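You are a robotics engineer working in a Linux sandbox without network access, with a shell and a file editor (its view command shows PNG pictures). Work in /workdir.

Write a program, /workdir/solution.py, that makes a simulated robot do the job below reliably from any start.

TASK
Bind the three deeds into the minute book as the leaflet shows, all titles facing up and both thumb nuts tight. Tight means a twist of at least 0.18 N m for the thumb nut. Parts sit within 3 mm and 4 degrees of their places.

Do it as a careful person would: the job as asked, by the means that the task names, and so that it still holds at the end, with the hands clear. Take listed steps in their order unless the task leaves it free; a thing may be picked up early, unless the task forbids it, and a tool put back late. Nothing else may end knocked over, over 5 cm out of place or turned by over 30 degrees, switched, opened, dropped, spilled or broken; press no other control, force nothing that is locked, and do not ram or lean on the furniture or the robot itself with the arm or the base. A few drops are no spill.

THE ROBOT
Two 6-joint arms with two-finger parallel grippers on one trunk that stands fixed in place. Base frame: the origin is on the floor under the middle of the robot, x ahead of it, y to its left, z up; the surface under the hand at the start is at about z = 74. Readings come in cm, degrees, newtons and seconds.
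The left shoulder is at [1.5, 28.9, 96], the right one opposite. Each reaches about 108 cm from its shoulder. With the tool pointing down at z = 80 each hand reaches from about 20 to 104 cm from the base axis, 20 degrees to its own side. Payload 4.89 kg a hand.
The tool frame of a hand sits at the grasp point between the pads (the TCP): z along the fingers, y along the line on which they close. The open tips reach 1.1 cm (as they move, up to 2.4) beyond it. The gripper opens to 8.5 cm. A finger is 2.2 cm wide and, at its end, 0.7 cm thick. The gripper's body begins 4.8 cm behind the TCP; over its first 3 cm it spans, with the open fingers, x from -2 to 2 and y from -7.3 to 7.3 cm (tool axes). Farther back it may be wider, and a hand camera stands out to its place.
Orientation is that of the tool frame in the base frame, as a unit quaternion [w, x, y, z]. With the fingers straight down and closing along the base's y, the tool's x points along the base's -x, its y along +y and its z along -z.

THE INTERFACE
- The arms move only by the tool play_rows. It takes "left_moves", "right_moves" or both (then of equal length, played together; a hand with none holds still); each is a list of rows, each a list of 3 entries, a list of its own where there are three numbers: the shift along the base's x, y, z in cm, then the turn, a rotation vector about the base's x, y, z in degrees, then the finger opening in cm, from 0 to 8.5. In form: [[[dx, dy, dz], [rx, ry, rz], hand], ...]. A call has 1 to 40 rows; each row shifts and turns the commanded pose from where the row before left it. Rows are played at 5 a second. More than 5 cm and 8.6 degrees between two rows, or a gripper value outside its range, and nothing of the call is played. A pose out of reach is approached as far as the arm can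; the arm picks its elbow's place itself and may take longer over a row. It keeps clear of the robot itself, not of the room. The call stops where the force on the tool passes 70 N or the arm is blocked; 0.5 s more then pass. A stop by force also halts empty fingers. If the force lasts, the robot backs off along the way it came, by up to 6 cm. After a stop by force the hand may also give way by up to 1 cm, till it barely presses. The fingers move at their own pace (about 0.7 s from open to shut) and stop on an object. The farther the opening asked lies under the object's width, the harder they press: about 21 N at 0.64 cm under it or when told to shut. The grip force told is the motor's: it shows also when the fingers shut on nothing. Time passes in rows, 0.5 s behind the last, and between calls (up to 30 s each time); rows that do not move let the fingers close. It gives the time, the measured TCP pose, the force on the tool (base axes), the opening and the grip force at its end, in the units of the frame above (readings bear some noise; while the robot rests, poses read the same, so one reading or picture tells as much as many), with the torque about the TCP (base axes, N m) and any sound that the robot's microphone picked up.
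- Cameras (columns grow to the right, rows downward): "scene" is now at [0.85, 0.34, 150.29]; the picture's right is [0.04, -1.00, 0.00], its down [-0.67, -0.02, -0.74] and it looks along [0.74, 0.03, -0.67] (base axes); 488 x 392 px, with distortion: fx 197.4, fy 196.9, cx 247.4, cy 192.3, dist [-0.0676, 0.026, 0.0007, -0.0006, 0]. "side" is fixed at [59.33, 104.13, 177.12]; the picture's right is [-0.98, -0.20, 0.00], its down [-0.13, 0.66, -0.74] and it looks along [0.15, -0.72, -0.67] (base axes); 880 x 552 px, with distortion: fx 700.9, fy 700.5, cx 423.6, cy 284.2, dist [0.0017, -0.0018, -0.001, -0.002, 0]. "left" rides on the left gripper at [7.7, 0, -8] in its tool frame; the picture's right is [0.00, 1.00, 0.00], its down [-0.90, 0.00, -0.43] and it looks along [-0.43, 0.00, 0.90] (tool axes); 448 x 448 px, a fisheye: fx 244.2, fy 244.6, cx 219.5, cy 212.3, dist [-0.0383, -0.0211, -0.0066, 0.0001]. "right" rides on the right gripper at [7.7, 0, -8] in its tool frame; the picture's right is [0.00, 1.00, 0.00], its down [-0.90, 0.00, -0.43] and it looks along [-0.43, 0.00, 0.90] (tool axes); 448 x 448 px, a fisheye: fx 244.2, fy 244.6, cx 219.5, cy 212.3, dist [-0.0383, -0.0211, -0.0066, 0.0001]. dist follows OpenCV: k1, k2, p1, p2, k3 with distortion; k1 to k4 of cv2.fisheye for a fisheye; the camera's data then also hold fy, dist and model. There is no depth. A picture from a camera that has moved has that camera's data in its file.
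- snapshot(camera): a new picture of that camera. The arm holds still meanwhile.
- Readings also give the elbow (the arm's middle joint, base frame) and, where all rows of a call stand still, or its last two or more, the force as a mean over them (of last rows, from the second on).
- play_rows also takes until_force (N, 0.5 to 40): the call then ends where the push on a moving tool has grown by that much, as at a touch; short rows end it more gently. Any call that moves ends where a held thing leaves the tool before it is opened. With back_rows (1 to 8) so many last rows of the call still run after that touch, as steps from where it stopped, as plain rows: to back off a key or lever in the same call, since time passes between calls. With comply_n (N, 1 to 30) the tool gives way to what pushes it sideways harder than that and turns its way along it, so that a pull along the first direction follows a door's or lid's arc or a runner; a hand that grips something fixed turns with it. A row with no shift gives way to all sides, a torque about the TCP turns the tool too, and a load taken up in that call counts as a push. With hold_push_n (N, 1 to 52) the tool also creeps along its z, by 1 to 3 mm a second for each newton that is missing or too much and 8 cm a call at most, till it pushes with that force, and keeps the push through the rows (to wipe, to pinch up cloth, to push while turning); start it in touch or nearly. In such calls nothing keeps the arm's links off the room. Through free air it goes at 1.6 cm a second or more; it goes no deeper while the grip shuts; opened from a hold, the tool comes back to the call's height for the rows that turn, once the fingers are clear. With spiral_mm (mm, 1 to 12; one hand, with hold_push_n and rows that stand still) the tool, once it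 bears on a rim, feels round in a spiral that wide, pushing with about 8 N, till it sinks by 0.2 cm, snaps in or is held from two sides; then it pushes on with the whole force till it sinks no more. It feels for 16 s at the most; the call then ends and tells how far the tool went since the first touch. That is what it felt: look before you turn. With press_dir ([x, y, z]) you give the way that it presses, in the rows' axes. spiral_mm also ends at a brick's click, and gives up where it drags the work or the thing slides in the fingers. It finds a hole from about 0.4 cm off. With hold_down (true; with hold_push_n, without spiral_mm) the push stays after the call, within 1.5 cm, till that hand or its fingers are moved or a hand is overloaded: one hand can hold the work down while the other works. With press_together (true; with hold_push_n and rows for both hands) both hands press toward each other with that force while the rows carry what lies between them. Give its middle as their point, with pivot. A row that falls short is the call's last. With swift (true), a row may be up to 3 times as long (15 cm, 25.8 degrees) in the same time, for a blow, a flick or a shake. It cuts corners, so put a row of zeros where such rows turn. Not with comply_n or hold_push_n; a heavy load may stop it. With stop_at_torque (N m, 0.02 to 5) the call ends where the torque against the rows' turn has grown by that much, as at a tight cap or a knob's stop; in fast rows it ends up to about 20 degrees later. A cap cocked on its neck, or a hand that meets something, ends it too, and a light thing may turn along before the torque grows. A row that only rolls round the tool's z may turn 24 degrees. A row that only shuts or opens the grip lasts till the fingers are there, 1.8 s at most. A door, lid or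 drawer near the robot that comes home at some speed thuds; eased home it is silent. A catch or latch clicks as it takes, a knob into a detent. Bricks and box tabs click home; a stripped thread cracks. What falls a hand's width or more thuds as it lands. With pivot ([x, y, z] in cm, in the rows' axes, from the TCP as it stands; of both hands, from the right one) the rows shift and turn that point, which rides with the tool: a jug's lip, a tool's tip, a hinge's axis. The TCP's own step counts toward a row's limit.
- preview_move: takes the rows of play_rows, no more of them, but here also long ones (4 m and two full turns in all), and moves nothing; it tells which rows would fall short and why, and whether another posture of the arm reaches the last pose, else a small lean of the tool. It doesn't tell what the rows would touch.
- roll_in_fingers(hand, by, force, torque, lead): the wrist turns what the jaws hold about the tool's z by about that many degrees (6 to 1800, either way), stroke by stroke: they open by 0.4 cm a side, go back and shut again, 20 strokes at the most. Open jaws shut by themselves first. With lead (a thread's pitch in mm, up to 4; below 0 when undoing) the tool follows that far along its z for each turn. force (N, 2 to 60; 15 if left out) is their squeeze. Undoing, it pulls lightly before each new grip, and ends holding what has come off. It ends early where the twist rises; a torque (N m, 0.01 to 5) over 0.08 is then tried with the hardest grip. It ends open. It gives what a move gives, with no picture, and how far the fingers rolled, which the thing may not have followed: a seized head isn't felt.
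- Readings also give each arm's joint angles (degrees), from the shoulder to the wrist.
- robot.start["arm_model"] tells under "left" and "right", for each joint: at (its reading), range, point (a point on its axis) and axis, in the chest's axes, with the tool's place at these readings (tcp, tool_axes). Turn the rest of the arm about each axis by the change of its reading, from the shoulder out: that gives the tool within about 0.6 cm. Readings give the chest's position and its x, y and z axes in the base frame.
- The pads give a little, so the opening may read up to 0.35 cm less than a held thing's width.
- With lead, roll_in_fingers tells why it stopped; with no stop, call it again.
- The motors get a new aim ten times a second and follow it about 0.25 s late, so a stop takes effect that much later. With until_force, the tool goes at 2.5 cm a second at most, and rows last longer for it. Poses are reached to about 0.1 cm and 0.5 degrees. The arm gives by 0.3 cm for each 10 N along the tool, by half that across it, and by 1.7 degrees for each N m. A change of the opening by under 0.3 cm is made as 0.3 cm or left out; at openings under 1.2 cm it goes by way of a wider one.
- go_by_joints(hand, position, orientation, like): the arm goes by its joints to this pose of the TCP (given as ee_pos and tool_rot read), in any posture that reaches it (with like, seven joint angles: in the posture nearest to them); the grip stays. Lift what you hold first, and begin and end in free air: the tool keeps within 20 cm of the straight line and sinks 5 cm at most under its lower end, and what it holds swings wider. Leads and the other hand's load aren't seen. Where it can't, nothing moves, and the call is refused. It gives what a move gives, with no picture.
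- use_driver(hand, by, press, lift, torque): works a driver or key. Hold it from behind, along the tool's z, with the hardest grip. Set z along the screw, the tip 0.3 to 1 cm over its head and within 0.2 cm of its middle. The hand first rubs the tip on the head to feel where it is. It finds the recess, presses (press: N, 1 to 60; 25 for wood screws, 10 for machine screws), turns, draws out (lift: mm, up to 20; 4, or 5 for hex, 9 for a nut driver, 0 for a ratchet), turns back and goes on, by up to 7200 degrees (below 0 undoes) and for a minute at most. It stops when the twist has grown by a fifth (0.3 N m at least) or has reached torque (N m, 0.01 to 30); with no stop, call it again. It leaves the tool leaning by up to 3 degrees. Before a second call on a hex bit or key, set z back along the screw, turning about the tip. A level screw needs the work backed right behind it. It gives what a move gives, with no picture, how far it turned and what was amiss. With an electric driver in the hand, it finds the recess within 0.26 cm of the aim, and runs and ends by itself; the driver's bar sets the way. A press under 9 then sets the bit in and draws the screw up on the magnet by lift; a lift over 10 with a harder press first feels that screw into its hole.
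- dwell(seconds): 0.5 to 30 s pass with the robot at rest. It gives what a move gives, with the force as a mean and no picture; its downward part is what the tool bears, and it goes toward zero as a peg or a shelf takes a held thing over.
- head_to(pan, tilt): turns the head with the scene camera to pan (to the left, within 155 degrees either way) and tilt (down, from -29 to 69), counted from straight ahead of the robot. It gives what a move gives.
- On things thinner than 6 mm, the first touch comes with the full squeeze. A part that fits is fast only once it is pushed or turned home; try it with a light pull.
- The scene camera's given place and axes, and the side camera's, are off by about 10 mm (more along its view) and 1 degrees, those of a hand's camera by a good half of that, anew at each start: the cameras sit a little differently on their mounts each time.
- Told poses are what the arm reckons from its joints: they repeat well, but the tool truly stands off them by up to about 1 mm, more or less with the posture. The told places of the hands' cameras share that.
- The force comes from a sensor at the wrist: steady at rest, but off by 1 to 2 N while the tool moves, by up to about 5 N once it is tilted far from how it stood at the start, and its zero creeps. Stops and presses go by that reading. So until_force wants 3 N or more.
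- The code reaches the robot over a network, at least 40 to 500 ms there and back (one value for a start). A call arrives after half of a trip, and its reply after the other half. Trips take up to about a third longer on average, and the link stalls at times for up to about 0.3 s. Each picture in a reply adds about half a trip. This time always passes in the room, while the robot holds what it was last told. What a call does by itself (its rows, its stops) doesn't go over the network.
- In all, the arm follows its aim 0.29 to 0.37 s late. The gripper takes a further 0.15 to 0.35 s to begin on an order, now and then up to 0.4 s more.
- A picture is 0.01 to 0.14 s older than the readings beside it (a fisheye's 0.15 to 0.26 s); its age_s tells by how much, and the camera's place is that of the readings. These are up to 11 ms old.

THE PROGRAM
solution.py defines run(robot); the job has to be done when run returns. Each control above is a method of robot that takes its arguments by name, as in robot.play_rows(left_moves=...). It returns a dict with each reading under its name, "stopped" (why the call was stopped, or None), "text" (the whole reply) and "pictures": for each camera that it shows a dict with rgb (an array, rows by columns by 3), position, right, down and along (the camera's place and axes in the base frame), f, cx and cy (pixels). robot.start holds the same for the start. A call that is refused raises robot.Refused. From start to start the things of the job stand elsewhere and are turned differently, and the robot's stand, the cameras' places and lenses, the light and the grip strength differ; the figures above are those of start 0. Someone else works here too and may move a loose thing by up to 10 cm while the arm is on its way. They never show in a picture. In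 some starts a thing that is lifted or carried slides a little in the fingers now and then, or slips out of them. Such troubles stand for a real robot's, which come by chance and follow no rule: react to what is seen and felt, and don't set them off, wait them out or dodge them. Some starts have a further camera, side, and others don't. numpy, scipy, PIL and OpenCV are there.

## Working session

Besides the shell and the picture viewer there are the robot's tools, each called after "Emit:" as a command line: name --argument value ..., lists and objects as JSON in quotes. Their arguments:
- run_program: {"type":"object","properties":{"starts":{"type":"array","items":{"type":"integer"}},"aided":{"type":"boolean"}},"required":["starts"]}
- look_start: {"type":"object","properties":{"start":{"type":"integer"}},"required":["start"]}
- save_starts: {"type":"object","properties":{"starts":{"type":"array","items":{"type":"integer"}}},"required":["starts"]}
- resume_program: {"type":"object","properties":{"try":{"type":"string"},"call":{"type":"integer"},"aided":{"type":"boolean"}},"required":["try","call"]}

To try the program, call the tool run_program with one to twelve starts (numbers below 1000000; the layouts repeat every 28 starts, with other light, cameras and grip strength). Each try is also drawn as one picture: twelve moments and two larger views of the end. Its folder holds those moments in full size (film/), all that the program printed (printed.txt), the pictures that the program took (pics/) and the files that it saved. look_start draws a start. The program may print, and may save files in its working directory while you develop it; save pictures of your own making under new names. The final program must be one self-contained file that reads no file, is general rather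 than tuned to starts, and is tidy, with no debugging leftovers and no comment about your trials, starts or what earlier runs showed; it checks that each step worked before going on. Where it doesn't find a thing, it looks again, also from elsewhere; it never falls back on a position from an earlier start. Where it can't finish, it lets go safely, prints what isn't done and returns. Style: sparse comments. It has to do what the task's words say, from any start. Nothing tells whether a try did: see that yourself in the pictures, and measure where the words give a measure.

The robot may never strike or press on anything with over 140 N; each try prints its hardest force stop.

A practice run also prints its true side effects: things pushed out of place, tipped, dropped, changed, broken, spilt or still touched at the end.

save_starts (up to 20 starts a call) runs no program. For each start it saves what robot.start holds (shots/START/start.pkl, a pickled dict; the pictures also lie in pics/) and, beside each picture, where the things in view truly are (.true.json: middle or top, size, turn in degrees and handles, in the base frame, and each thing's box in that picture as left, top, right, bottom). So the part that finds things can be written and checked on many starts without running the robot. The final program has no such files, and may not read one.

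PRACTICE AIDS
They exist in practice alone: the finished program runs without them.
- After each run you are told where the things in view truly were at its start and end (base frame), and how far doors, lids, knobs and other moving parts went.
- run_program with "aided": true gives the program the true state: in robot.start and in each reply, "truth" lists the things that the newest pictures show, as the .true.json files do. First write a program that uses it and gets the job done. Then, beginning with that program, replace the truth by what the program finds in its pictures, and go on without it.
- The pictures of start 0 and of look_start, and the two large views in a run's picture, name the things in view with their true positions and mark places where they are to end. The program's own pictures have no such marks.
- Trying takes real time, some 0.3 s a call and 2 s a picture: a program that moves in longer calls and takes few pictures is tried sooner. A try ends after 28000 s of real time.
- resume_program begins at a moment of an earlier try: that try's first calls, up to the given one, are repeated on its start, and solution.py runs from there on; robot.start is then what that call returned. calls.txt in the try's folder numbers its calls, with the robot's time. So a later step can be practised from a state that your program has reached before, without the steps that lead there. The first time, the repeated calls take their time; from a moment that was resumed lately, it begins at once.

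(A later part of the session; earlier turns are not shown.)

```bash
cd /workdir; for s in 130 125; do echo "=== $s"; grep -n -E "STEP|SAY|NOTOK|FIND find_(nut|bar)" runs/032_start$s/log.txt | sed -n '/fetch/,$p' | cut -c1-260 | head -90; done
```

```text
=== 130
200:STEP fetch thumb nut t=392
203:FIND find_nut Found(point=([93.44, 45.76, 74.  ]), yaw=0, score=np.float32(0.98881423)) 0.1s
204:FIND find_nut Found(point=([99.84, 40.56, 74.  ]), yaw=0, score=np.float32(0.46209097)) 0.0s
205:FIND find_bar None 0.5s
208:FIND find_nut Found(point=([93.26, 45.76, 74.  ]), yaw=0, score=np.float32(0.99695826)) 0.0s
209:STEP take left thumb nut t=400
217:  t=420 l [80.4  13.7  84.43] dP [0. 0. 0.] dR [0. 0. 0.] F [0.0, -0.6, 1.3] M [0.08, 0.0, -0.02] g 2.47 43.8 NOTOK q [ 11  49   0  63 112  90  -4] stopped in row 6 (left hand): the force on the tool changed by as much as was asked; the commanded pose now 
220:STEP fetch thumb nut t=423
223:FIND find_nut Found(point=([99.67, 40.65, 74.  ]), yaw=0, score=np.float32(0.45854396)) 0.1s
224:FIND find_nut None 0.0s
225:FIND find_bar None 0.5s
226:SAY the thumb nut cannot be reached; trying again
228:STEP fetch thumb nut t=435
231:FIND find_nut None 0.1s
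235:FIND find_nut Found(point=([85.01,  3.72, 74.  ]), yaw=0, score=np.float32(0.99270433)) 0.1s
236:FIND find_nut None 0.0s
237:FIND find_bar None 0.4s
241:FIND find_nut Found(point=([85.23,  3.72, 74.  ]), yaw=0, score=np.float32(0.9986804)) 0.0s
242:STEP take left thumb nut t=457
248:  t=472 l [85.6   8.91 89.51] dP [0. 0. 0.] dR [0. 0. 0.] F [-0.1, -1.1, 0.7] M [0.15, -0.03, 0.0] g 0.0 35.4 NOTOK q [ 14  58   0  38  96  90 -38] heard: thud stopped in row 6 (left hand): the held thing left the tool; the commanded pose is now the measur
249:SAY the left arm did not get through; trying again
254:STEP fetch thumb nut t=481
257:FIND find_nut None 0.1s
261:FIND find_nut None 0.1s
265:FIND find_nut None 0.1s
269:FIND find_nut None 0.1s
273:FIND find_nut None 0.1s
274:SAY no thumb nut was found; no more tries
276:STEP fetch clamp bar t=520
279:FIND find_bar Found(point=([71.11, 12.59, 74.  ]), yaw=(68.0), score=(1.0951002329295723)) 3.1s
280:FIND find_nut Found(point=([83.22,  6.68, 74.  ]), yaw=0, score=np.float32(0.5121931)) 0.0s
283:FIND find_bar Found(point=([71.37, 12.92, 74.  ]), yaw=(68.0), score=(1.1793439240590602)) 0.1s
284:STEP take left clamp bar t=530
289:  t=543 l [71.03 12.75 87.31] dP [0. 0. 0.] dR [0. 0. 0.] F [-0.4, -0.1, 0.8] M [-0.03, -0.03, -0.03] g 0.0 35.6 NOTOK q [ 23  39   0  84 129 120 -92] stopped in row 4 (left hand): the held thing left the tool; the commanded pose is now the measured one
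290:SAY the left arm did not get through; trying again
295:STEP fetch clamp bar t=552
298:FIND find_bar Found(point=([71.16, 12.19, 74.  ]), yaw=(67.5), score=(0.9627682839779166)) 3.0s
299:FIND find_nut Found(point=([82.25,  7.9 , 74.  ]), yaw=0, score=np.float32(0.53631556)) 0.0s
302:FIND find_bar Found(point=([71.46, 12.56, 74.  ]), yaw=(68.5), score=(1.1538467716047827)) 0.1s
303:STEP take left clamp bar t=563
311:  t=582 l [82.9  24.14 84.36] dP [0. 0. 0.] dR [0. 0. 0.] F [-0.9, 0.2, 2.5] M [-0.09, -0.06, -0.06] g 2.01 43.8 NOTOK q [ 15  60   0  48  94 130 -67] stopped in row 6 (left hand): the force on the tool changed by as much as was asked; the commanded pose n
314:STEP fit_bar t=585
315:STEP thread_bar t=585
318:FIND find_bar Found(point=([82.75, 24.64, 81.6 ]), yaw=(93.5), score=(1.335679239563267)) 0.4s
319:FIND find_nut Found(point=([80.55, 13.53, 81.6 ]), yaw=0, score=np.float32(0.98451287)) 0.0s
322:FIND find_bar Found(point=([82.91, 24.45, 81.6 ]), yaw=(93.5), score=(1.55383092461672)) 0.1s
323:STEP take left clamp bar t=594
331:STEP thread left left 1 0.2 t=607
344:  t=631 l [95.67 25.45 85.17] dP [0. 0. 0.] dR [0. 0. 0.] F [-1.1, -0.7, 1.9] M [0.09, -0.02, 0.07] g 0.0 35.4 NOTOK q [  0  55   0  68 158  84  -8] stopped in row 19 (left hand): the force on the tool changed by as much as was asked; the commanded pose no
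346:STEP screw -4 t=633
349:FIND find_nut None 0.0s
350:STEP start_nut -12.822480502500648 t=636
353:FIND find_nut Found(point=([80.52, 13.5 , 81.6 ]), yaw=0, score=np.float32(0.98508203)) 0.0s
354:FIND find_nut None 0.0s
355:FIND find_bar None 0.2s
358:FIND find_nut Found(point=([80.58, 13.7 , 81.6 ]), yaw=0, score=np.float32(0.9691061)) 0.0s
359:STEP take left thumb nut t=641
367:  t=657 l [95.9  21.45 86.23] dP [0. 0. 0.] dR [0. 0. 0.] F [-0.5, -0.4, 0.7] M [0.02, 0.02, 0.03] g 2.47 43.5 NOTOK q [  6  57   0  62 153  98  11] stopped in row 5 (left hand): the force on the tool changed by as much as was asked; the commanded pose now
368:  t=661 l [95.86 21.43 86.09] dP [0. 0. 0.] dR [0. 0. 0.] F [-0.1, -0.7, 1.6] M [0.01, 0.01, -0.01] g 2.47 43.7 NOTOK q [  7  57   0  62 154  98  12] the left tool went since the first touch: [-0.03, -0.01, 0.0] stopped in row 2 (left hand): it sank and be
381:STEP spin -12.822480502500648 25 t=685
391:STEP spin -12.822480502500648 4 t=748
398:  t=771 l [95.89 21.57 85.36] dP [0. 0. 0.] dR [0. 0. 0.] F [-0.3, -1.0, 0.7] M [0.12, -0.07, -0.16] g 2.47 43.3 NOTOK q [  2  56   0  65 156  82 -11] stopped in row 12 (left hand): the torque grew by the amount asked; the commanded pose is now the measure
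405:  t=782 l [95.85 21.29 85.43] dP [0. 0. 0.] dR [0. 0. 0.] F [0.7, -0.5, 2.8] M [0.03, -0.04, -0.16] g 2.51 43.9 NOTOK q [  9  59   0  58 148 107  26] stopped in row 3 (left hand): the torque grew by the amount asked; the commanded pose is now the measured 
408:STEP wring -12.822480502500648 t=783
411:  t=790 l [95.9  21.6  85.42] dP [0. 0. 0.] dR [0. 0. 0.] F [-0.2, -2.0, 1.3] M [0.17, -0.13, -0.17] g 2.47 43.5 NOTOK q [  0  56   0  64 153  75 -22] stopped in row 8 (left hand): the torque grew by the amount asked; the commanded pose is now the measured
415:STEP screw 4 t=794
418:FIND find_nut None 0.0s
419:STEP start_nut -7.9542235885651325 t=796
422:FIND find_nut None 0.0s
423:STEP fetch thumb nut t=798
426:FIND find_nut None 0.1s
430:FIND find_nut None 0.1s
434:FIND find_nut None 0.1s
438:FIND find_nut None 0.1s
442:FIND find_nut None 0.1s
443:SAY no thumb nut was found; trying again
445:STEP screw 4 t=835
448:FIND find_nut None 0.0s
449:STEP start_nut -7.9542235885651325 t=839
452:FIND find_nut None 0.0s
453:STEP fetch thumb nut t=842
456:FIND find_nut None 0.1s
460:FIND find_nut None 0.1s
464:FIND find_nut None 0.1s
468:FIND find_nut None 0.1s
472:FIND find_nut None 0.1s
473:SAY no thumb nut was found; trying again
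475:STEP screw 4 t=883
478:FIND find_nut None 0.0s
479:STEP start_nut -7.9542235885651325 t=886
=== 125
220:STEP fetch thumb nut t=351
223:FIND find_nut Found(point=([73.72, 43.74, 74.  ]), yaw=0, score=np.float32(0.9656046)) 0.1s
224:FIND find_nut None 0.0s
225:FIND find_bar None 0.5s
228:FIND find_nut Found(point=([74.  , 43.85, 74.  ]), yaw=0, score=np.float32(0.9692917)) 0.0s
229:STEP take left thumb nut t=359
237:  t=376 l [74.77 12.83 84.17] dP [0. 0. 0.] dR [0. 0. 0.] F [0.7, 0.9, 2.2] M [-0.13, 0.06, 0.0] g 2.48 39.5 NOTOK q [ 13  43   0  76 119  90  -2] stopped in row 6 (left hand): the force on the tool changed by as much as was asked; the commanded pose now l
240:STEP fetch thumb nut t=379
243:FIND find_nut None 0.1s
247:FIND find_nut Found(point=([63.44,  9.66, 74.  ]), yaw=0, score=np.float32(0.8688011)) 0.1s
248:FIND find_nut None 0.0s
249:FIND find_bar None 0.5s
253:FIND find_nut Found(point=([63.29,  9.43, 74.  ]), yaw=0, score=np.float32(0.8787242)) 0.0s
254:STEP take left thumb nut t=400
262:  t=417 l [80.3  12.54 84.15] dP [0. 0. 0.] dR [0. 0. 0.] F [0.8, 0.5, 1.3] M [-0.08, 0.08, 0.02] g 2.48 39.7 NOTOK q [ 12  50   0  62 112  90  -3] stopped in row 6 (left hand): the force on the tool changed by as much as was asked; the commanded pose now 
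265:STEP fetch clamp bar t=419
268:FIND find_bar Found(point=([66.37, 24.17, 74.  ]), yaw=(94.0), score=(0.6134316800790117)) 3.1s
269:FIND find_nut None 0.0s
272:FIND find_bar Found(point=([66.4 , 24.53, 74.  ]), yaw=(93.0), score=(1.2158944402518055)) 0.1s
275:  t=438 l [66.41 24.51 77.42] dP [0. 0. 0.] dR [0. 0. 0.] F [1.4, 1.7, 1.0] M [-0.23, 0.18, 0.01] g 0.0 28.3 NOTOK q [  4  36   0 102 138  90   2] stopped in row 21 (left hand): the force on the tool changed by as much as was asked; the commanded pose now 
280:FIND find_bar Found(point=([65.28, 24.32, 74.  ]), yaw=(95.5), score=(1.1943122894135436)) 0.1s
281:STEP take left clamp bar t=445
289:  t=464 l [78.21 23.56 84.52] dP [0. 0. 0.] dR [0. 0. 0.] F [1.0, 0.4, 1.4] M [-0.08, 0.12, -0.05] g 2.04 39.8 NOTOK q [ -1  42   0  79 120  75 -93] stopped in row 6 (left hand): the force on the tool changed by as much as was asked; the commanded pose now
292:STEP fit_bar t=467
293:STEP thread_bar t=467
296:FIND find_bar Found(point=([78.09, 23.79, 81.6 ]), yaw=(88.0), score=(1.3191211863361603)) 0.4s
297:FIND find_nut Found(point=([80.02, 12.43, 81.6 ]), yaw=0, score=np.float32(0.97789514)) 0.0s
300:FIND find_bar Found(point=([78.28, 23.73, 81.6 ]), yaw=(88.5), score=(1.3974480555281308)) 0.0s
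301:STEP take left clamp bar t=474
309:STEP thread left left 1 0.2 t=485
340:  t=520 l [90.93 23.35 85.24] dP [0. 0. 0.] dR [0. 0. 0.] F [0.7, 1.3, 1.8] M [-0.16, 0.09, -0.11] g 0.0 29.7 NOTOK q [  2  50   0  78 162  84  -9] stopped in row 19 (left hand): the force on the tool changed by as much as was asked; the commanded pose now
342:STEP screw -4 t=521
345:FIND find_nut None 0.0s
346:STEP start_nut -14.963394326311882 t=523
349:FIND find_nut Found(point=([80.39, 12.28, 81.6 ]), yaw=0, score=np.float32(0.97635156)) 0.0s
350:FIND find_nut Found(point=([74.85, 12.57, 81.6 ]), yaw=0, score=np.float32(0.9557824)) 0.0s
351:FIND find_bar None 0.2s
354:FIND find_nut Found(point=([80.33, 12.48, 81.6 ]), yaw=0, score=np.float32(0.9402494)) 0.0s
355:STEP take left thumb nut t=527
360:  t=534 l [79.85 12.38 89.53] dP [0. 0. 0.] dR [0. 0. 0.] F [-0.3, 0.7, 0.8] M [-0.11, 0.0, -0.09] g 0.0 32.5 NOTOK q [ 16  40   0  89 162 102  17] stopped in row 2 (left hand): the held thing left the tool; the commanded pose is now the measured one
361:SAY the left arm did not get through; trying again
366:STEP screw -4 t=542
369:FIND find_nut None 0.0s
370:STEP start_nut -14.963394326311882 t=546
373:FIND find_nut Found(point=([74.84, 12.62, 81.6 ]), yaw=0, score=np.float32(0.95344675)) 0.0s
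374:FIND find_nut None 0.0s
375:FIND find_bar None 0.2s
378:FIND find_nut Found(point=([74.81, 12.73, 81.6 ]), yaw=0, score=np.float32(0.9171895)) 0.0s
379:STEP take left thumb nut t=550
387:  t=562 l [90.91 19.2  86.11] dP [0. 0. 0.] dR [0. 0. 0.] F [-1.0, 1.2, 0.9] M [-0.15, 0.01, -0.1] g 2.48 39.6 NOTOK q [  8  52   0  73 158  98  11] stopped in row 5 (left hand): the force on the tool changed by as much as was asked; the commanded pose now
388:  t=576 l [90.8  19.17 86.07] dP [0. 0. 0.] dR [0. 0. 0.] F [1.2, 1.4, 1.9] M [-0.16, 0.09, -0.15] g 2.48 40.2 NOTOK q [  9  52   0  73 160 100  14] the left tool went since the first touch: [-0.09, -0.02, -0.03] stopped in row 2 (left hand): it sank and b
401:STEP spin -14.963394326311882 25 t=595
411:STEP spin -14.963394326311882 4 t=654
418:  t=673 l [90.88 19.3  85.39] dP [0. 0. 0.] dR [0. 0. 0.] F [0.7, -0.4, 0.8] M [-0.04, 0.04, -0.18] g 2.48 39.3 NOTOK q [  7  51   0  75 161  92   3] stopped in row 9 (left hand): the torque grew by the amount asked; the commanded pose is now the measured 
425:  t=682 l [90.85 19.25 85.34] dP [0. 0. 0.] dR [0. 0. 0.] F [0.4, -0.3, 0.8] M [-0.03, 0.05, -0.2] g 2.48 39.8 NOTOK q [  8  52   0  74 161  94   6] stopped in row 7 (left hand): the torque grew by the amount asked; the commanded pose is now the measured o
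428:STEP wring -14.963394326311882 t=684
431:  t=688 l [90.94 19.38 85.33] dP [0. 0. 0.] dR [0. 0. 0.] F [1.9, 0.2, 1.4] M [-0.01, 0.09, -0.2] g 2.48 39.4 NOTOK q [  4  51   0  76 161  83 -10] stopped in row 6 (left hand): the torque grew by the amount asked; the commanded pose is now the measured on
435:STEP screw 4 t=691
438:FIND find_nut None 0.0s
439:STEP start_nut -9.814364814834374 t=693
442:FIND find_nut None 0.0s
443:STEP fetch thumb nut t=694
446:FIND find_nut Found(point=([96.22, 38.42, 74.  ]), yaw=0, score=np.float32(0.4542988)) 0.1s
447:FIND find_nut None 0.0s
448:FIND find_bar None 0.4s
449:SAY the thumb nut cannot be reached; trying again
451:STEP screw 4 t=704
454:FIND find_nut None 0.0s
455:STEP start_nut -9.814364814834374 t=707
458:FIND find_nut None 0.0s
459:STEP fetch thumb nut t=709
462:FIND find_nut None 0.1s
466:FIND find_nut None 0.1s
470:FIND find_nut None 0.1s
474:FIND find_nut Found(point=([ 68.86, -41.02,  74.  ]), yaw=0, score=np.float32(0.5301882)) 0.1s
475:FIND find_nut None 0.0s
476:FIND find_bar None 0.4s
479:FIND find_nut None 0.0s
480:SAY the thumb nut is not where it was seen; trying again
483:STEP screw 4 t=740
486:FIND find_nut None 0.0s
487:STEP start_nut -9.814364814834374 t=744
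490:FIND find_nut None 0.0s
491:STEP fetch thumb nut t=746
494:FIND find_nut None 0.1s
498:FIND find_nut None 0.1s
502:FIND find_nut None 0.1s
506:FIND find_nut Found(point=([ 69.15, -40.99,  74.  ]), yaw=0, score=np.float32(0.53292495)) 0.1s
507:FIND find_nut None 0.0s
508:FIND find_bar None 0.5s
```

```bash
cd /workdir; for s in 113 117 120 130 139 128 116 118 121 123 124 125; do echo "=== $s"; grep -n -E "SAY|held thing|heard|passed|70 N" runs/032_start$s/log.txt | cut -c1-300 | head -12; done; ls runs/032_start130 | head -20; cat runs/032_start130/printed.txt | head -30
```

```text
=== 113
220:SAY the thumb nut cannot be reached; trying again
451:SAY The deeds are bound and both nuts are tight.
=== 117
435:SAY The deeds are bound and both nuts are tight.
=== 120
449:SAY The deeds are bound and both nuts are tight.
=== 130
226:SAY the thumb nut cannot be reached; trying again
248:  t=472 l [85.6   8.91 89.51] dP [0. 0. 0.] dR [0. 0. 0.] F [-0.1, -1.1, 0.7] M [0.15, -0.03, 0.0] g 0.0 35.4 NOTOK q [ 14  58   0  38  96  90 -38] heard: thud stopped in row 6 (left hand): the held thing left the tool; the commanded pose is now the measured one
249:SAY the left arm did not get through; trying again
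274:SAY no thumb nut was found; no more tries
289:  t=543 l [71.03 12.75 87.31] dP [0. 0. 0.] dR [0. 0. 0.] F [-0.4, -0.1, 0.8] M [-0.03, -0.03, -0.03] g 0.0 35.6 NOTOK q [ 23  39   0  84 129 120 -92] stopped in row 4 (left hand): the held thing left the tool; the commanded pose is now the measured one
290:SAY the left arm did not get through; trying again
443:SAY no thumb nut was found; trying again
473:SAY no thumb nut was found; trying again
503:SAY no thumb nut was found; trying again
533:SAY no thumb nut was found; no more tries
535:SAY Not done: tighten the left nut, clear the hands
=== 139
322:  t=484 l [95.48 10.27 85.82] dP [0. 0. 0.] dR [0. 0. 0.] F [-2.7, -0.5, 0.0] M [0.02, 0.35, 0.0] g 2.48 21.0 NOTOK q [ 14  61   0  54 149  98  11] the left tool went since the first touch: [-0.11, 0.03, -0.37] stopped in row 2 (left hand): the force on the tool passed its limit at 70 N (the rea
481:SAY The deeds are bound and both nuts are tight.
=== 128
116:  t=195 r [ 83.65 -12.34 106.55] dP [0. 0. 0.] dR [0. 0. 0.] F [0.6, 0.1, -1.0] M [-0.02, 0.11, -0.01] g 0.0 16.3 NOTOK q [12 57  0 15 70 90 -8] stopped in row 5 (right hand): the held thing left the tool; the commanded pose is now the measured one
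117:SAY the right arm did not get through; trying again
475:SAY The deeds are bound and both nuts are tight.
=== 116
171:  t=277 l [ 89.97  44.14 106.86] dP [0. 0. 0.] dR [0. 0. 0.] F [0.3, 0.4, 0.6] M [-0.04, 0.06, -0.01] g 0.0 22.8 NOTOK q [-11  57   0  16  72  90  -5] stopped in row 5 (left hand): the held thing left the tool; the commanded pose is now the measured one
172:SAY the left arm did not get through; trying again
237:SAY the thumb nut cannot be reached; trying again
409:  t=676 l [72.91 -4.16 89.54] dP [0. 0. 0.] dR [0. 0. 0.] F [-2.5, -1.2, 1.0] M [0.17, -0.21, 0.1] g 0.0 20.7 NOTOK q [ 30  42   0  84 158 106  24] stopped in row 2 (left hand): the held thing left the tool; the commanded pose is now the measured one
410:SAY the left arm did not get through; trying again
507:SAY The deeds are bound and both nuts are tight.
=== 118
424:SAY The deeds are bound and both nuts are tight.
=== 121
451:SAY The deeds are bound and both nuts are tight.
=== 123
163:  t=285 l [ 89.4   50.08 107.45] dP [0. 0. 0.] dR [0. 0. 0.] F [-0.1, -0.5, -0.5] M [0.08, -0.04, 0.01] g 0.0 20.3 NOTOK q [-15  56   0  16  72  90 -22] stopped in row 5 (left hand): the held thing left the tool; the commanded pose is now the measured one
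164:SAY the left arm did not get through; trying again
229:SAY the thumb nut cannot be reached; trying again
278:  t=479 l [69.82 17.39 88.05] dP [0. 0. 0.] dR [0. 0. 0.] F [-0.4, 0.2, 0.8] M [-0.05, -0.04, -0.02] g 0.0 20.8 NOTOK q [ 10  31   0  92 128  91 -82] stopped in row 4 (left hand): the held thing left the tool; the commanded pose is now the measured one
279:SAY the left arm did not get through; trying again
568:SAY The deeds are bound and both nuts are tight.
=== 124
271:SAY the clamp bar was missed; trying again
466:SAY The deeds are bound and both nuts are tight.
=== 125
78:  t=132 l [ 80.28  53.91 107.8 ] dP [0. 0. 0.] dR [0. 0. 0.] F [0.2, 0.1, 0.5] M [-0.04, 0.04, 0.0] g 0.0 31.2 NOTOK q [-19  36   0  52  88  90 -38] stopped in row 6 (left hand): the held thing left the tool; the commanded pose is now the measured one
79:SAY the left arm did not get through; trying again
94:  t=148 l [ 80.58  53.85 107.36] dP [0. 0. 0.] dR [0. 0. 0.] F [-0.4, 0.3, 0.0] M [-0.08, -0.06, 0.0] g 0.0 32.2 NOTOK q [-19  36   0  52  88  90 -38] stopped in row 6 (left hand): the held thing left the tool; the commanded pose is now the measured one
95:SAY the left arm did not get through; trying again
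360:  t=534 l [79.85 12.38 89.53] dP [0. 0. 0.] dR [0. 0. 0.] F [-0.3, 0.7, 0.8] M [-0.11, 0.0, -0.09] g 0.0 32.5 NOTOK q [ 16  40   0  89 162 102  17] stopped in row 2 (left hand): the held thing left the tool; the commanded pose is now the measured one
361:SAY the left arm did not get through; trying again
449:SAY the thumb nut cannot be reached; trying again
480:SAY the thumb nut is not where it was seen; trying again
512:SAY the thumb nut is not where it was seen; trying again
544:SAY the thumb nut is not where it was seen; no more tries
547:SAY Not done: tighten the left nut, clear the hands
calls.txt
film
film.png
log.txt
pics
printed.txt
solution.py
state.pkl
v000.pkl
v000.png
v001.pkl
v001.png
v002.pkl
v002.png
v003.pkl
v003.png
v004.pkl
v004.png
v005.pkl
v005.png
the thumb nut cannot be reached; trying again
the left arm did not get through; trying again
no thumb nut was found; no more tries
the left arm did not get through; trying again
no thumb nut was found; trying again
no thumb nut was found; trying again
no thumb nut was found; trying again
no thumb nut was found; no more tries
Not done: tighten the left nut, clear the hands
```

View /workdir/runs/032_start130/film.png

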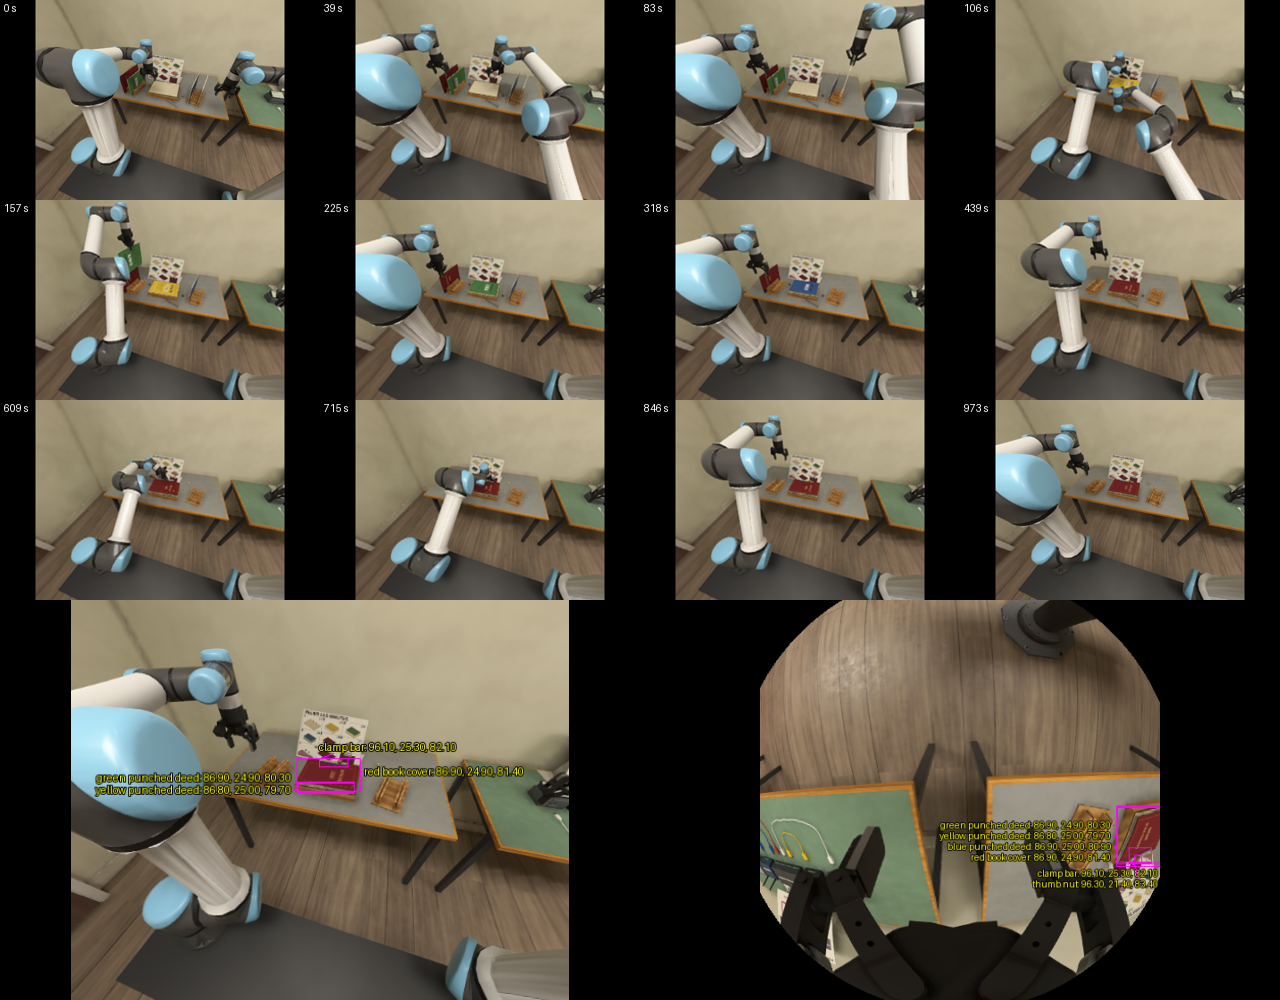

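```bash
cd /workdir; sed -n 236,280p runs/032_start130/log.txt | cut -c1-420; cat dev/lib.py dev/mont.py
```

```text
FIND find_nut None 0.0s
FIND find_bar None 0.4s
  t=453 r [ 54.96 -50.04 112.02] dP [-0.04 -0.04  0.02] dR [ 0.2 -0.2 -0.4] F [-0.1, 0.3, 0.5] M [-0.05, -0.01, 0.0] g 8.47 0.1
  t=457 l [82.31 -2.65 90.02] dP [0.   0.02 0.02] dR [0.3 0.4 0.1] F [-0.2, -1.3, 1.0] M [0.16, -0.02, -0.01] g 3.57 0.0
LOOK v035 left | yellow punched deed [86.8, 24.9, 79.7] y-87.0 t0.0 z[79.4, 80.0]; green punched deed [86.9, 24.9, 80.3] y-87.0 t0.0 z[80.0, 80.6]; blue punched deed [86.9, 25.0, 80.9] y-87.0 t0.0 z[80.6, 81.2]; red book cover [87.0, 24.9, 81.4] y-87.0 t0.0 z[81.2, 81.6]; clamp bar [71.2, 12.8, 74.5] y-112.0 t0.0 z[74.0, 75.0]; thumb nut [80.6, 13.6, 82.4] y-170.0 t0.0 z[81.6, 83.2]; thumb nut [85.0, 3.6, 74.8] y84.0
FIND find_nut Found(point=([85.23,  3.72, 74.  ]), yaw=0, score=np.float32(0.9986804)) 0.0s
STEP take left thumb nut t=457
  t=460 l [85.2   3.75 89.53] dP [-0.03  0.03  0.03] dR [0.1 0.3 0.1] F [-0.2, -0.8, 0.4] M [0.11, -0.04, -0.02] g 3.57 0.0
  t=461 l [85.19  3.78 87.04] dP [-0.04  0.06  0.04] dR [0.1 0.2 0.1] F [0.3, -1.0, 0.3] M [0.15, 0.04, -0.01] g 3.57 0.1
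  t=466 l [85.23  3.77 76.59] dP [0.   0.05 0.02] dR [0.1 0.2 0.1] F [-0.2, -0.6, 1.0] M [0.09, -0.01, -0.02] g 3.57 0.0
  t=468 l [85.23  3.78 76.59] dP [0.   0.06 0.02] dR [0.1 0.2 0.1] F [-0.2, -0.7, 1.2] M [0.1, -0.03, -0.03] g 2.47 43.6
  t=470 l [85.25  3.8  89.47] dP [ 0.02  0.08 -0.03] dR [0.2 0.1 0.1] F [0.0, -1.2, -0.5] M [0.17, 0.0, -0.02] g 2.47 44.1
  t=472 l [85.6   8.91 89.51] dP [0. 0. 0.] dR [0. 0. 0.] F [-0.1, -1.1, 0.7] M [0.15, -0.03, 0.0] g 0.0 35.4 NOTOK q [ 14  58   0  38  96  90 -38] heard: thud stopped in row 6 (left hand): the held thing left the tool; the commanded pose is now the measured one
SAY the left arm did not get through; trying again
  t=473 l [85.59  8.92 89.48] dP [-0.01  0.01 -0.03] dR [ 0.2  0.1 -0.2] F [-0.3, -1.0, 0.9] M [0.14, -0.06, -0.01] g 0.0 36.2
  t=475 l [85.59  8.92 89.49] dP [-0.01  0.01 -0.02] dR [ 0.2  0.1 -0.2] F [-0.2, -1.3, 0.8] M [0.18, -0.04, -0.01] g 1.22 0.0
  t=477 l [ 84.72   9.3  104.01] dP [0.04 0.01 0.01] dR [ 0.2  0.1 -0.2] F [-0.4, -1.0, 0.3] M [0.12, -0.06, -0.01] g 1.22 0.1
  t=481 l [ 54.97  50.04 112.01] dP [-0.03  0.04  0.01] dR [-0.2 -0.1  0.2] F [0.1, -1.3, 0.9] M [0.2, 0.01, 0.0] g 1.22 0.0
STEP fetch thumb nut t=481
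  t=483 l [ 77.04  44.58 114.34] dP [ 0.    0.   -0.02] dR [-0.1  0.1  0.1] F [0.1, -1.0, 0.6] M [0.13, -0.01, -0.03] g 8.51 0.0
LOOK v036 left | yellow punched deed [86.8, 24.9, 79.7] y-87.0 t0.0 z[79.4, 80.0]; green punched deed [86.9, 24.9, 80.3] y-87.0 t0.0 z[80.0, 80.6]; blue punched deed [86.9, 25.0, 80.9] y-87.0 t0.0 z[80.6, 81.2]; red book cover [87.0, 24.9, 81.4] y-87.0 t0.0 z[81.2, 81.6]; clamp bar [71.2, 12.8, 74.5] y-112.0 t0.0 z[74.0, 75.0]; thumb nut [80.6, 13.6, 82.4] y-170.0 t0.0 z[81.6, 83.2]; thumb nut [111.7, -0.4, 75.2] y15
FIND find_nut None 0.1s
  t=487 l [ 54.96  50.03 112.03] dP [-0.04  0.03  0.03] dR [-0.1  0.2 -0. ] F [0.1, -0.6, 0.3] M [0.07, 0.02, -0.01] g 8.51 0.0
  t=491 r [ 75.38   1.75 114.97] dP [-0.02  0.01 -0.08] dR [ 0.  -0.  -0.7] F [0.1, -0.5, 0.0] M [0.04, 0.0, 0.01] g 8.47 0.2
LOOK v037 right | yellow punched deed [86.8, 24.9, 79.7] y-87.0 t0.0 z[79.4, 80.0]; green punched deed [86.9, 24.9, 80.3] y-87.0 t0.0 z[80.0, 80.6]; blue punched deed [86.9, 25.0, 80.9] y-87.0 t0.0 z[80.6, 81.2]; red book cover [87.0, 24.9, 81.4] y-87.0 t0.0 z[81.2, 81.6]; clamp bar [71.2, 12.8, 74.5] y-112.0 t0.0 z[74.0, 75.0]; thumb nut [80.6, 13.6, 82.4] y-170.0 t0.0 z[81.6, 83.2]; thumb nut [111.7, -0.4, 75.2] y1
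FIND find_nut None 0.1s
  t=496 r [ 54.91 -49.98 111.99] dP [-0.09  0.02 -0.01] dR [ 0.4 -0.4 -0.2] F [0.0, 1.0, 0.1] M [-0.13, -0.01, -0.01] g 8.47 0.2
  t=499 l [ 83.72  64.63 110.08] dP [-0.09 -0.02  0.08] dR [ 0.   0.2 -0.1] F [-0.1, -1.0, 0.5] M [0.15, -0.02, -0.01] g 8.51 0.0
LOOK v038 left | yellow punched deed [86.8, 24.9, 79.7] y-87.0 t0.0 z[79.4, 80.0]; green punched deed [86.9, 24.9, 80.3] y-87.0 t0.0 z[80.0, 80.6]; blue punched deed [86.9, 25.0, 80.9] y-87.0 t0.0 z[80.6, 81.2]; red book cover [87.0, 24.9, 81.4] y-87.0 t0.0 z[81.2, 81.6]; clamp bar [71.2, 12.8, 74.5] y-112.0 t0.0 z[74.0, 75.0]; thumb nut [80.6, 13.6, 82.4] y-170.0 t0.0 z[81.6, 83.2]; thumb nut [111.7, -0.4, 75.2] y15
FIND find_nut None 0.1s
  t=504 l [ 55.02  50.02 112.01] dP [0.02 0.02 0.01] dR [-0.1 -0.1  0.2] F [0.0, -1.1, 0.5] M [0.15, -0.01, -0.01] g 8.51 0.0
  t=507 r [ 82.65 -16.94 110.03] dP [-0.11  0.04  0.03] dR [ 0.2 -0.2 -0.4] F [-0.2, -0.1, 0.4] M [0.02, -0.03, -0.05] g 8.47 0.0
LOOK v039 right | yellow punched deed [86.8, 24.9, 79.7] y-87.0 t0.0 z[79.4, 80.0]; green punched deed [86.9, 24.9, 80.3] y-87.0 t0.0 z[80.0, 80.6]; blue punched deed [86.9, 25.0, 80.9] y-87.0 t0.0 z[80.6, 81.2]; red book cover [87.0, 24.9, 81.4] y-87.0 t0.0 z[81.2, 81.6]; clamp bar [71.2, 12.8, 74.5] y-112.0 t0.0 z[74.0, 75.0]; thumb nut [80.6, 13.6, 82.4] y-170.0 t0.0 z[81.6, 83.2]; thumb nut [111.7, -0.4, 75.2] y1
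FIND find_nut None 0.1s
  t=511 r [ 54.9  -50.03 111.98] dP [-0.1  -0.03 -0.02] dR [ 0.4 -0.4 -0.2] F [0.6, 0.8, 0.0] M [-0.12, 0.08, -0.02] g 8.47 0.0
  t=515 l [ 72.5   24.43 104.41] dP [ 0.    0.08 -0.02] dR [-0.2  0.2  0.1] F [-0.8, -0.7, 0.6] M [0.08, -0.12, 0.02] g 8.51 0.0
LOOK v040 left | yellow punched deed [86.8, 24.9, 79.7] y-87.0 t0.0 z[79.4, 80.0]; green punched deed [86.9, 24.9, 80.3] y-87.0 t0.0 z[80.0, 80.6]; blue punched deed [86.9, 25.0, 80.9] y-87.0 t0.0 z[80.6, 81.2]; red book cover [87.0, 24.9, 81.4] y-87.0 t0.0 z[81.2, 81.6]; clamp bar [71.2, 12.8, 74.5] y-112.0 t0.0 z[74.0, 75.0]; thumb nut [80.6, 13.6, 82.4] y-170.0 t0.0 z[81.6, 83.2]; thumb nut [111.7, -0.4, 75.2] y15
FIND find_nut None 0.1s
SAY no thumb nut was found; no more tries
  t=520 l [ 54.99  49.93 112.04] dP [-0.01 -0.07  0.04] dR [ 0.   0.  -0.2] F [0.0, -1.6, 0.4] M [0.22, -0.01, -0.02] g 8.51 0.0
STEP fetch clamp bar t=520
  t=522 l [ 77.04  44.54 114.37] dP [ 0.   -0.04  0.01] dR [-0.1  0.3 -0.1] F [-0.1, -0.7, 0.6] M [0.09, -0.02, -0.02] g 8.51 0.2
LOOK v041 left | yellow punched deed [86.8, 24.9, 79.7] y-87.0 t0.0 z[79.4, 80.0]; green punched deed [86.9, 24.9, 80.3] y-87.0 t0.0 z[80.0, 80.6]; blue punched deed [86.9, 25.0, 80.9] y-87.0 t0.0 z[80.6, 81.2]; red book cover [87.0, 24.9, 81.4] y-87.0 t0.0 z[81.2, 81.6]; clamp bar [71.2, 12.8, 74.5] y-112.0 t0.0 z[74.0, 75.0]; thumb nut [80.6, 13.6, 82.4] y-170.0 t0.0 z[81.6, 83.2]; thumb nut [111.7, -0.4, 75.2] y15
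FIND find_bar Found(point=([71.11, 12.59, 74.  ]), yaw=(68.0), score=(1.0951002329295723)) 3.1s
FIND find_nut Found(point=([83.22,  6.68, 74.  ]), yaw=0, score=np.float32(0.5121931)) 0.0s
import sys,glob,pickle,json,time;sys.path.insert(0,'/workdir/dev')
exec(''.join(open(f).read() for f in sorted(glob.glob('/workdir/src/*.py'))))
np.set_printoptions(precision=2,suppress=True,linewidth=200)
def load(f):
    d=pickle.load(open(f,'rb'));v=View(d['pic'],d['mount'],d.get('cast',np.zeros(2)));v.d=d;v.name=f.split('/')[-2][4:].replace('start','')+' '+f.split('/')[-1][:-4];return v
def V(run,n): return load(glob.glob(f'/workdir/runs/{run}/v{n:03d}*.pkl')[0])
def truth(v,key): return [t for t in v.d['truth'] or [] if key in t['name']]
def sheet(ims,cols,out,names=None):
    H=max(i.shape[0] for i in ims)+2;W=max(i.shape[1] for i in ims)+2
    M=np.zeros((-(-len(ims)//cols)*H,cols*W,3),np.uint8)
    for k,i in enumerate(ims):
        i=np.ascontiguousarray(i.clip(0,255).astype(np.uint8))
        if i.ndim==2: i=cv2.cvtColor(i,cv2.COLOR_GRAY2RGB)
        if names: cv2.putText(i,names[k],(3,12),0,.4,(255,0,255),1)
        M[k//cols*H:k//cols*H+i.shape[0],k%cols*W:k%cols*W+i.shape[1]]=i
    cv2.imwrite(out,M[:,:,::-1])
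import sys,cv2,numpy as np
# mont.py out cols scale files...
out,cols,sc=sys.argv[1],int(sys.argv[2]),float(sys.argv[3])
ims=[]
for f in sys.argv[4:]:
    crop=None
    if ':' in f: f,c=f.split(':');crop=list(map(int,c.split(',')))
    im=cv2.imread(f)
    if im is None: print('missing',f);continue
    if crop: im=im[crop[1]:crop[3],crop[0]:crop[2]]
    im=cv2.resize(im,None,fx=sc,fy=sc,interpolation=cv2.INTER_CUBIC if sc>1 else cv2.INTER_AREA)
    p=f.split('/')
    cv2.putText(im,(p[1]+' ' if p[0]=='runs' else '')+p[-1][:-4],(3,14),0,0.45,(255,0,255),1)
    ims.append(im)
H=max(i.shape[0] for i in ims);W=max(i.shape[1] for i in ims)
rows=-(-len(ims)//cols)
M=np.zeros((rows*H,cols*W,3),np.uint8)
for k,i in enumerate(ims): M[k//cols*H:k//cols*H+i.shape[0],k%cols*W:k%cols*W+i.shape[1]]=i
cv2.imwrite(out,M)
```

```bash
cd /workdir; sed -n 352,368p runs/032_start125/log.txt | cut -c1-420; grep -n LOOK runs/032_start125/log.txt | tail -28 | sed -e 's/yellow[^;]*;//; s/green[^;]*;//; s/blue[^;]*;//; s/red[^;]*;//; s/back[^;]*;//; s/clamp[^;]*;//' | cut -c1-300
```

```text
  t=527 l [88.07 12.93 90.03] dP [ 0.01 -0.02  0.03] dR [-0.3  0.1 -0. ] F [0.2, 1.3, 0.4] M [-0.19, 0.04, 0.02] g 3.49 0.1
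LOOK v047 left | yellow punched deed [82.2, 23.6, 79.7] y-92.0 t0.0 z[79.4, 80.0]; green punched deed [82.3, 23.6, 80.3] y-92.0 t0.0 z[80.0, 80.6]; blue punched deed [82.3, 23.7, 80.9] y-92.0 t0.0 z[80.6, 81.2]; red book cover [82.3, 23.5, 81.4] y-92.0 t0.0 z[81.2, 81.6]; clamp bar [91.4, 23.2, 82.1] y-92.0 t0.0 z[81.6, 82.6]; thumb nut [74.7, 12.8, 82.4] y-5.0 t0.0 z[81.6, 83.2]; thumb nut [80.2, 12.6, 82.4] y43.0 t
FIND find_nut Found(point=([80.33, 12.48, 81.6 ]), yaw=0, score=np.float32(0.9402494)) 0.0s
STEP take left thumb nut t=527
  t=529 l [79.85 12.44 89.47] dP [-0.01  0.01 -0.03] dR [ 0.1  0.1 -0.1] F [-0.1, 0.9, 0.7] M [-0.11, 0.0, -0.1] g 3.49 0.0
  t=530 l [79.88 12.36 87.01] dP [ 0.02 -0.07  0.01] dR [ 0.1  0.1 -0.1] F [-0.4, 0.9, 1.4] M [-0.15, 0.05, -0.08] g 3.49 0.1
  t=532 l [79.85 12.37 84.45] dP [-0.01 -0.06 -0.01] dR [-0.   0.2 -0.1] F [-0.2, 1.3, 1.5] M [-0.16, 0.07, -0.11] g 3.49 0.0
  t=533 l [79.85 12.37 84.46] dP [-0.01 -0.06  0.  ] dR [-0.   0.2 -0.1] F [0.0, 1.1, 1.4] M [-0.17, 0.08, -0.12] g 2.48 40.0
  t=534 l [79.85 12.38 89.53] dP [0. 0. 0.] dR [0. 0. 0.] F [-0.3, 0.7, 0.8] M [-0.11, 0.0, -0.09] g 0.0 32.5 NOTOK q [ 16  40   0  89 162 102  17] stopped in row 2 (left hand): the held thing left the tool; the commanded pose is now the measured one
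SAY the left arm did not get through; trying again
  t=536 l [79.85 12.38 89.5 ] dP [ 0.    0.   -0.03] dR [0. 0. 0.] F [-0.5, 0.9, 1.1] M [-0.12, 0.0, -0.09] g 0.0 32.0
  t=537 l [79.85 12.38 89.51] dP [ 0.    0.   -0.02] dR [0. 0. 0.] F [-0.1, 0.8, 0.8] M [-0.12, 0.02, -0.09] g 1.2 0.1
  t=539 l [ 79.86  12.41 104.06] dP [0.01 0.03 0.06] dR [-0.   0.1 -0. ] F [-0.3, 1.5, 0.5] M [-0.19, -0.01, -0.14] g 1.2 0.0
  t=542 l [ 54.95  49.95 111.99] dP [-0.05 -0.05 -0.01] dR [-0.1 -0.2 -0. ] F [1.4, 1.1, 0.6] M [-0.15, 0.17, -0.02] g 1.2 0.0
STEP screw -4 t=542
  t=546 l [ 81.93  23.67 105.21] dP [-0.05  0.14 -0.01] dR [0.1 0.  0.3] F [0.0, 0.5, 0.7] M [-0.09, 0.03, -0.01] g 8.53 0.0
LOOK v048 left | yellow punched deed [82.2, 23.6, 79.7] y-92.0 t0.0 z[79.4, 80.0]; green punched deed [82.3, 23.6, 80.3] y-92.0 t0.0 z[80.0, 80.6]; blue punched deed [82.3, 23.7, 80.9] y-92.0 t0.0 z[80.6, 81.2]; red book cover [82.3, 23.5, 81.4] y-92.0 t0.0 z[81.2, 81.6]; clamp bar [91.4, 23.2, 82.1] y-92.0 t0.0 z[81.6, 82.6]; thumb nut [74.7, 12.8, 82.4] y-5.0 t0.0 z[81.6, 83.2]; thumb nut [77.0, -0.1, 76.2] y-34.0 
353:LOOK v047 left |      thumb nut [74.7, 12.8, 82.4] y-5.0 t0.0 z[81.6, 83.2]; thumb nut [80.2, 12.6, 82.4] y43.0 t0.0 z[81.6, 83.2]; 
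368:LOOK v048 left |      thumb nut [74.7, 12.8, 82.4] y-5.0 t0.0 z[81.6, 83.2]; thumb nut [77.0, -0.1, 76.2] y-34.0 t94.0 z[74.8, 77.7]; 
372:LOOK v049 left |      thumb nut [74.7, 12.8, 82.4] y-5.0 t0.0 z[81.6, 83.2]; thumb nut [77.0, -0.1, 76.2] y-34.0 t94.0 z[74.8, 77.7]; 
377:LOOK v050 left |      thumb nut [74.7, 12.8, 82.4] y-5.0 t0.0 z[81.6, 83.2]; thumb nut [77.0, -0.1, 76.2] y-34.0 t94.0 z[74.8, 77.7]; 
437:LOOK v051 left |      thumb nut [91.3, 19.2, 83.4] y-23.0 t0.0 z[82.6, 84.2]; thumb nut [77.0, -0.1, 76.2] y-34.0 t94.0 z[74.8, 77.7]; 
441:LOOK v052 left |      thumb nut [91.3, 19.2, 83.4] y-23.0 t0.0 z[82.6, 84.2]; thumb nut [77.0, -0.1, 76.2] y-34.0 t94.0 z[74.8, 77.7]; 
445:LOOK v053 left |      thumb nut [91.3, 19.2, 83.4] y-23.0 t0.0 z[82.6, 84.2]; thumb nut [77.0, -0.1, 76.2] y-34.0 t94.0 z[74.8, 77.7]; 
453:LOOK v054 left |      thumb nut [91.3, 19.2, 83.4] y-23.0 t0.0 z[82.6, 84.2]; thumb nut [77.0, -0.1, 76.2] y-34.0 t94.0 z[74.8, 77.7]; 
457:LOOK v055 left |      thumb nut [91.3, 19.2, 83.4] y-23.0 t0.0 z[82.6, 84.2]; thumb nut [77.0, -0.1, 76.2] y-34.0 t94.0 z[74.8, 77.7]; 
461:LOOK v056 left |      thumb nut [91.3, 19.2, 83.4] y-23.0 t0.0 z[82.6, 84.2]; thumb nut [77.0, -0.1, 76.2] y-34.0 t94.0 z[74.8, 77.7]; 
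465:LOOK v057 right |      thumb nut [91.3, 19.2, 83.4] y-23.0 t0.0 z[82.6, 84.2]; thumb nut [77.0, -0.1, 76.2] y-34.0 t94.0 z[74.8, 77.7]; 
469:LOOK v058 left |      thumb nut [91.3, 19.2, 83.4] y-23.0 t0.0 z[82.6, 84.2]; thumb nut [77.0, -0.1, 76.2] y-34.0 t94.0 z[74.8, 77.7];
473:LOOK v059 right |      thumb nut [91.3, 19.2, 83.4] y-23.0 t0.0 z[82.6, 84.2]; thumb nut [77.0, -0.1, 76.2] y-34.0 t94.0 z[74.8, 77.7];
478:LOOK v060 right |      thumb nut [91.3, 19.2, 83.4] y-23.0 t0.0 z[82.6, 84.2]; thumb nut [77.0, -0.1, 76.2] y-34.0 t94.0 z[74.8, 77.7];
485:LOOK v061 left |      thumb nut [91.3, 19.2, 83.4] y-23.0 t0.0 z[82.6, 84.2]; thumb nut [77.0, -0.1, 76.2] y-34.0 t94.0 z[74.8, 77.7]; 
489:LOOK v062 left |      thumb nut [91.3, 19.2, 83.4] y-23.0 t0.0 z[82.6, 84.2]; thumb nut [77.0, -0.1, 76.2] y-34.0 t94.0 z[74.8, 77.7]; 
493:LOOK v063 left |      thumb nut [91.3, 19.2, 83.4] y-23.0 t0.0 z[82.6, 84.2]; thumb nut [77.0, -0.1, 76.2] y-34.0 t94.0 z[74.8, 77.7]; 
497:LOOK v064 right |      thumb nut [91.3, 19.2, 83.4] y-23.0 t0.0 z[82.6, 84.2]; thumb nut [77.0, -0.1, 76.2] y-34.0 t94.0 z[74.8, 77.7]; 
501:LOOK v065 left |      thumb nut [91.3, 19.2, 83.4] y-23.0 t0.0 z[82.6, 84.2]; thumb nut [77.0, -0.1, 76.2] y-34.0 t94.0 z[74.8, 77.7];
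505:LOOK v066 right |      thumb nut [91.3, 19.2, 83.4] y-23.0 t0.0 z[82.6, 84.2]; thumb nut [77.0, -0.1, 76.2] y-34.0 t94.0 z[74.8, 77.7];
510:LOOK v067 right |      thumb nut [91.3, 19.2, 83.4] y-23.0 t0.0 z[82.6, 84.2]; thumb nut [77.0, -0.1, 76.2] y-34.0 t94.0 z[74.8, 77.7];
517:LOOK v068 left |      thumb nut [91.3, 19.2, 83.4] y-23.0 t0.0 z[82.6, 84.2]; thumb nut [77.0, -0.1, 76.2] y-34.0 t94.0 z[74.8, 77.7]; 
521:LOOK v069 left |      thumb nut [91.3, 19.2, 83.4] y-23.0 t0.0 z[82.6, 84.2]; thumb nut [77.0, -0.1, 76.2] y-34.0 t94.0 z[74.8, 77.7]; 
525:LOOK v070 left |      thumb nut [91.3, 19.2, 83.4] y-23.0 t0.0 z[82.6, 84.2]; thumb nut [77.0, -0.1, 76.2] y-34.0 t94.0 z[74.8, 77.7]; 
529:LOOK v071 right |      thumb nut [91.3, 19.2, 83.4] y-23.0 t0.0 z[82.6, 84.2]; thumb nut [77.0, -0.1, 76.2] y-34.0 t94.0 z[74.8, 77.7]; 
533:LOOK v072 left |      thumb nut [91.3, 19.2, 83.4] y-23.0 t0.0 z[82.6, 84.2]; thumb nut [77.0, -0.1, 76.2] y-34.0 t94.0 z[74.8, 77.7];
537:LOOK v073 right |      thumb nut [91.3, 19.2, 83.4] y-23.0 t0.0 z[82.6, 84.2]; thumb nut [77.0, -0.1, 76.2] y-34.0 t94.0 z[74.8, 77.7];
542:LOOK v074 right |      thumb nut [91.3, 19.2, 83.4] y-23.0 t0.0 z[82.6, 84.2]; thumb nut [77.0, -0.1, 76.2] y-34.0 t94.0 z[74.8, 77.7];
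```

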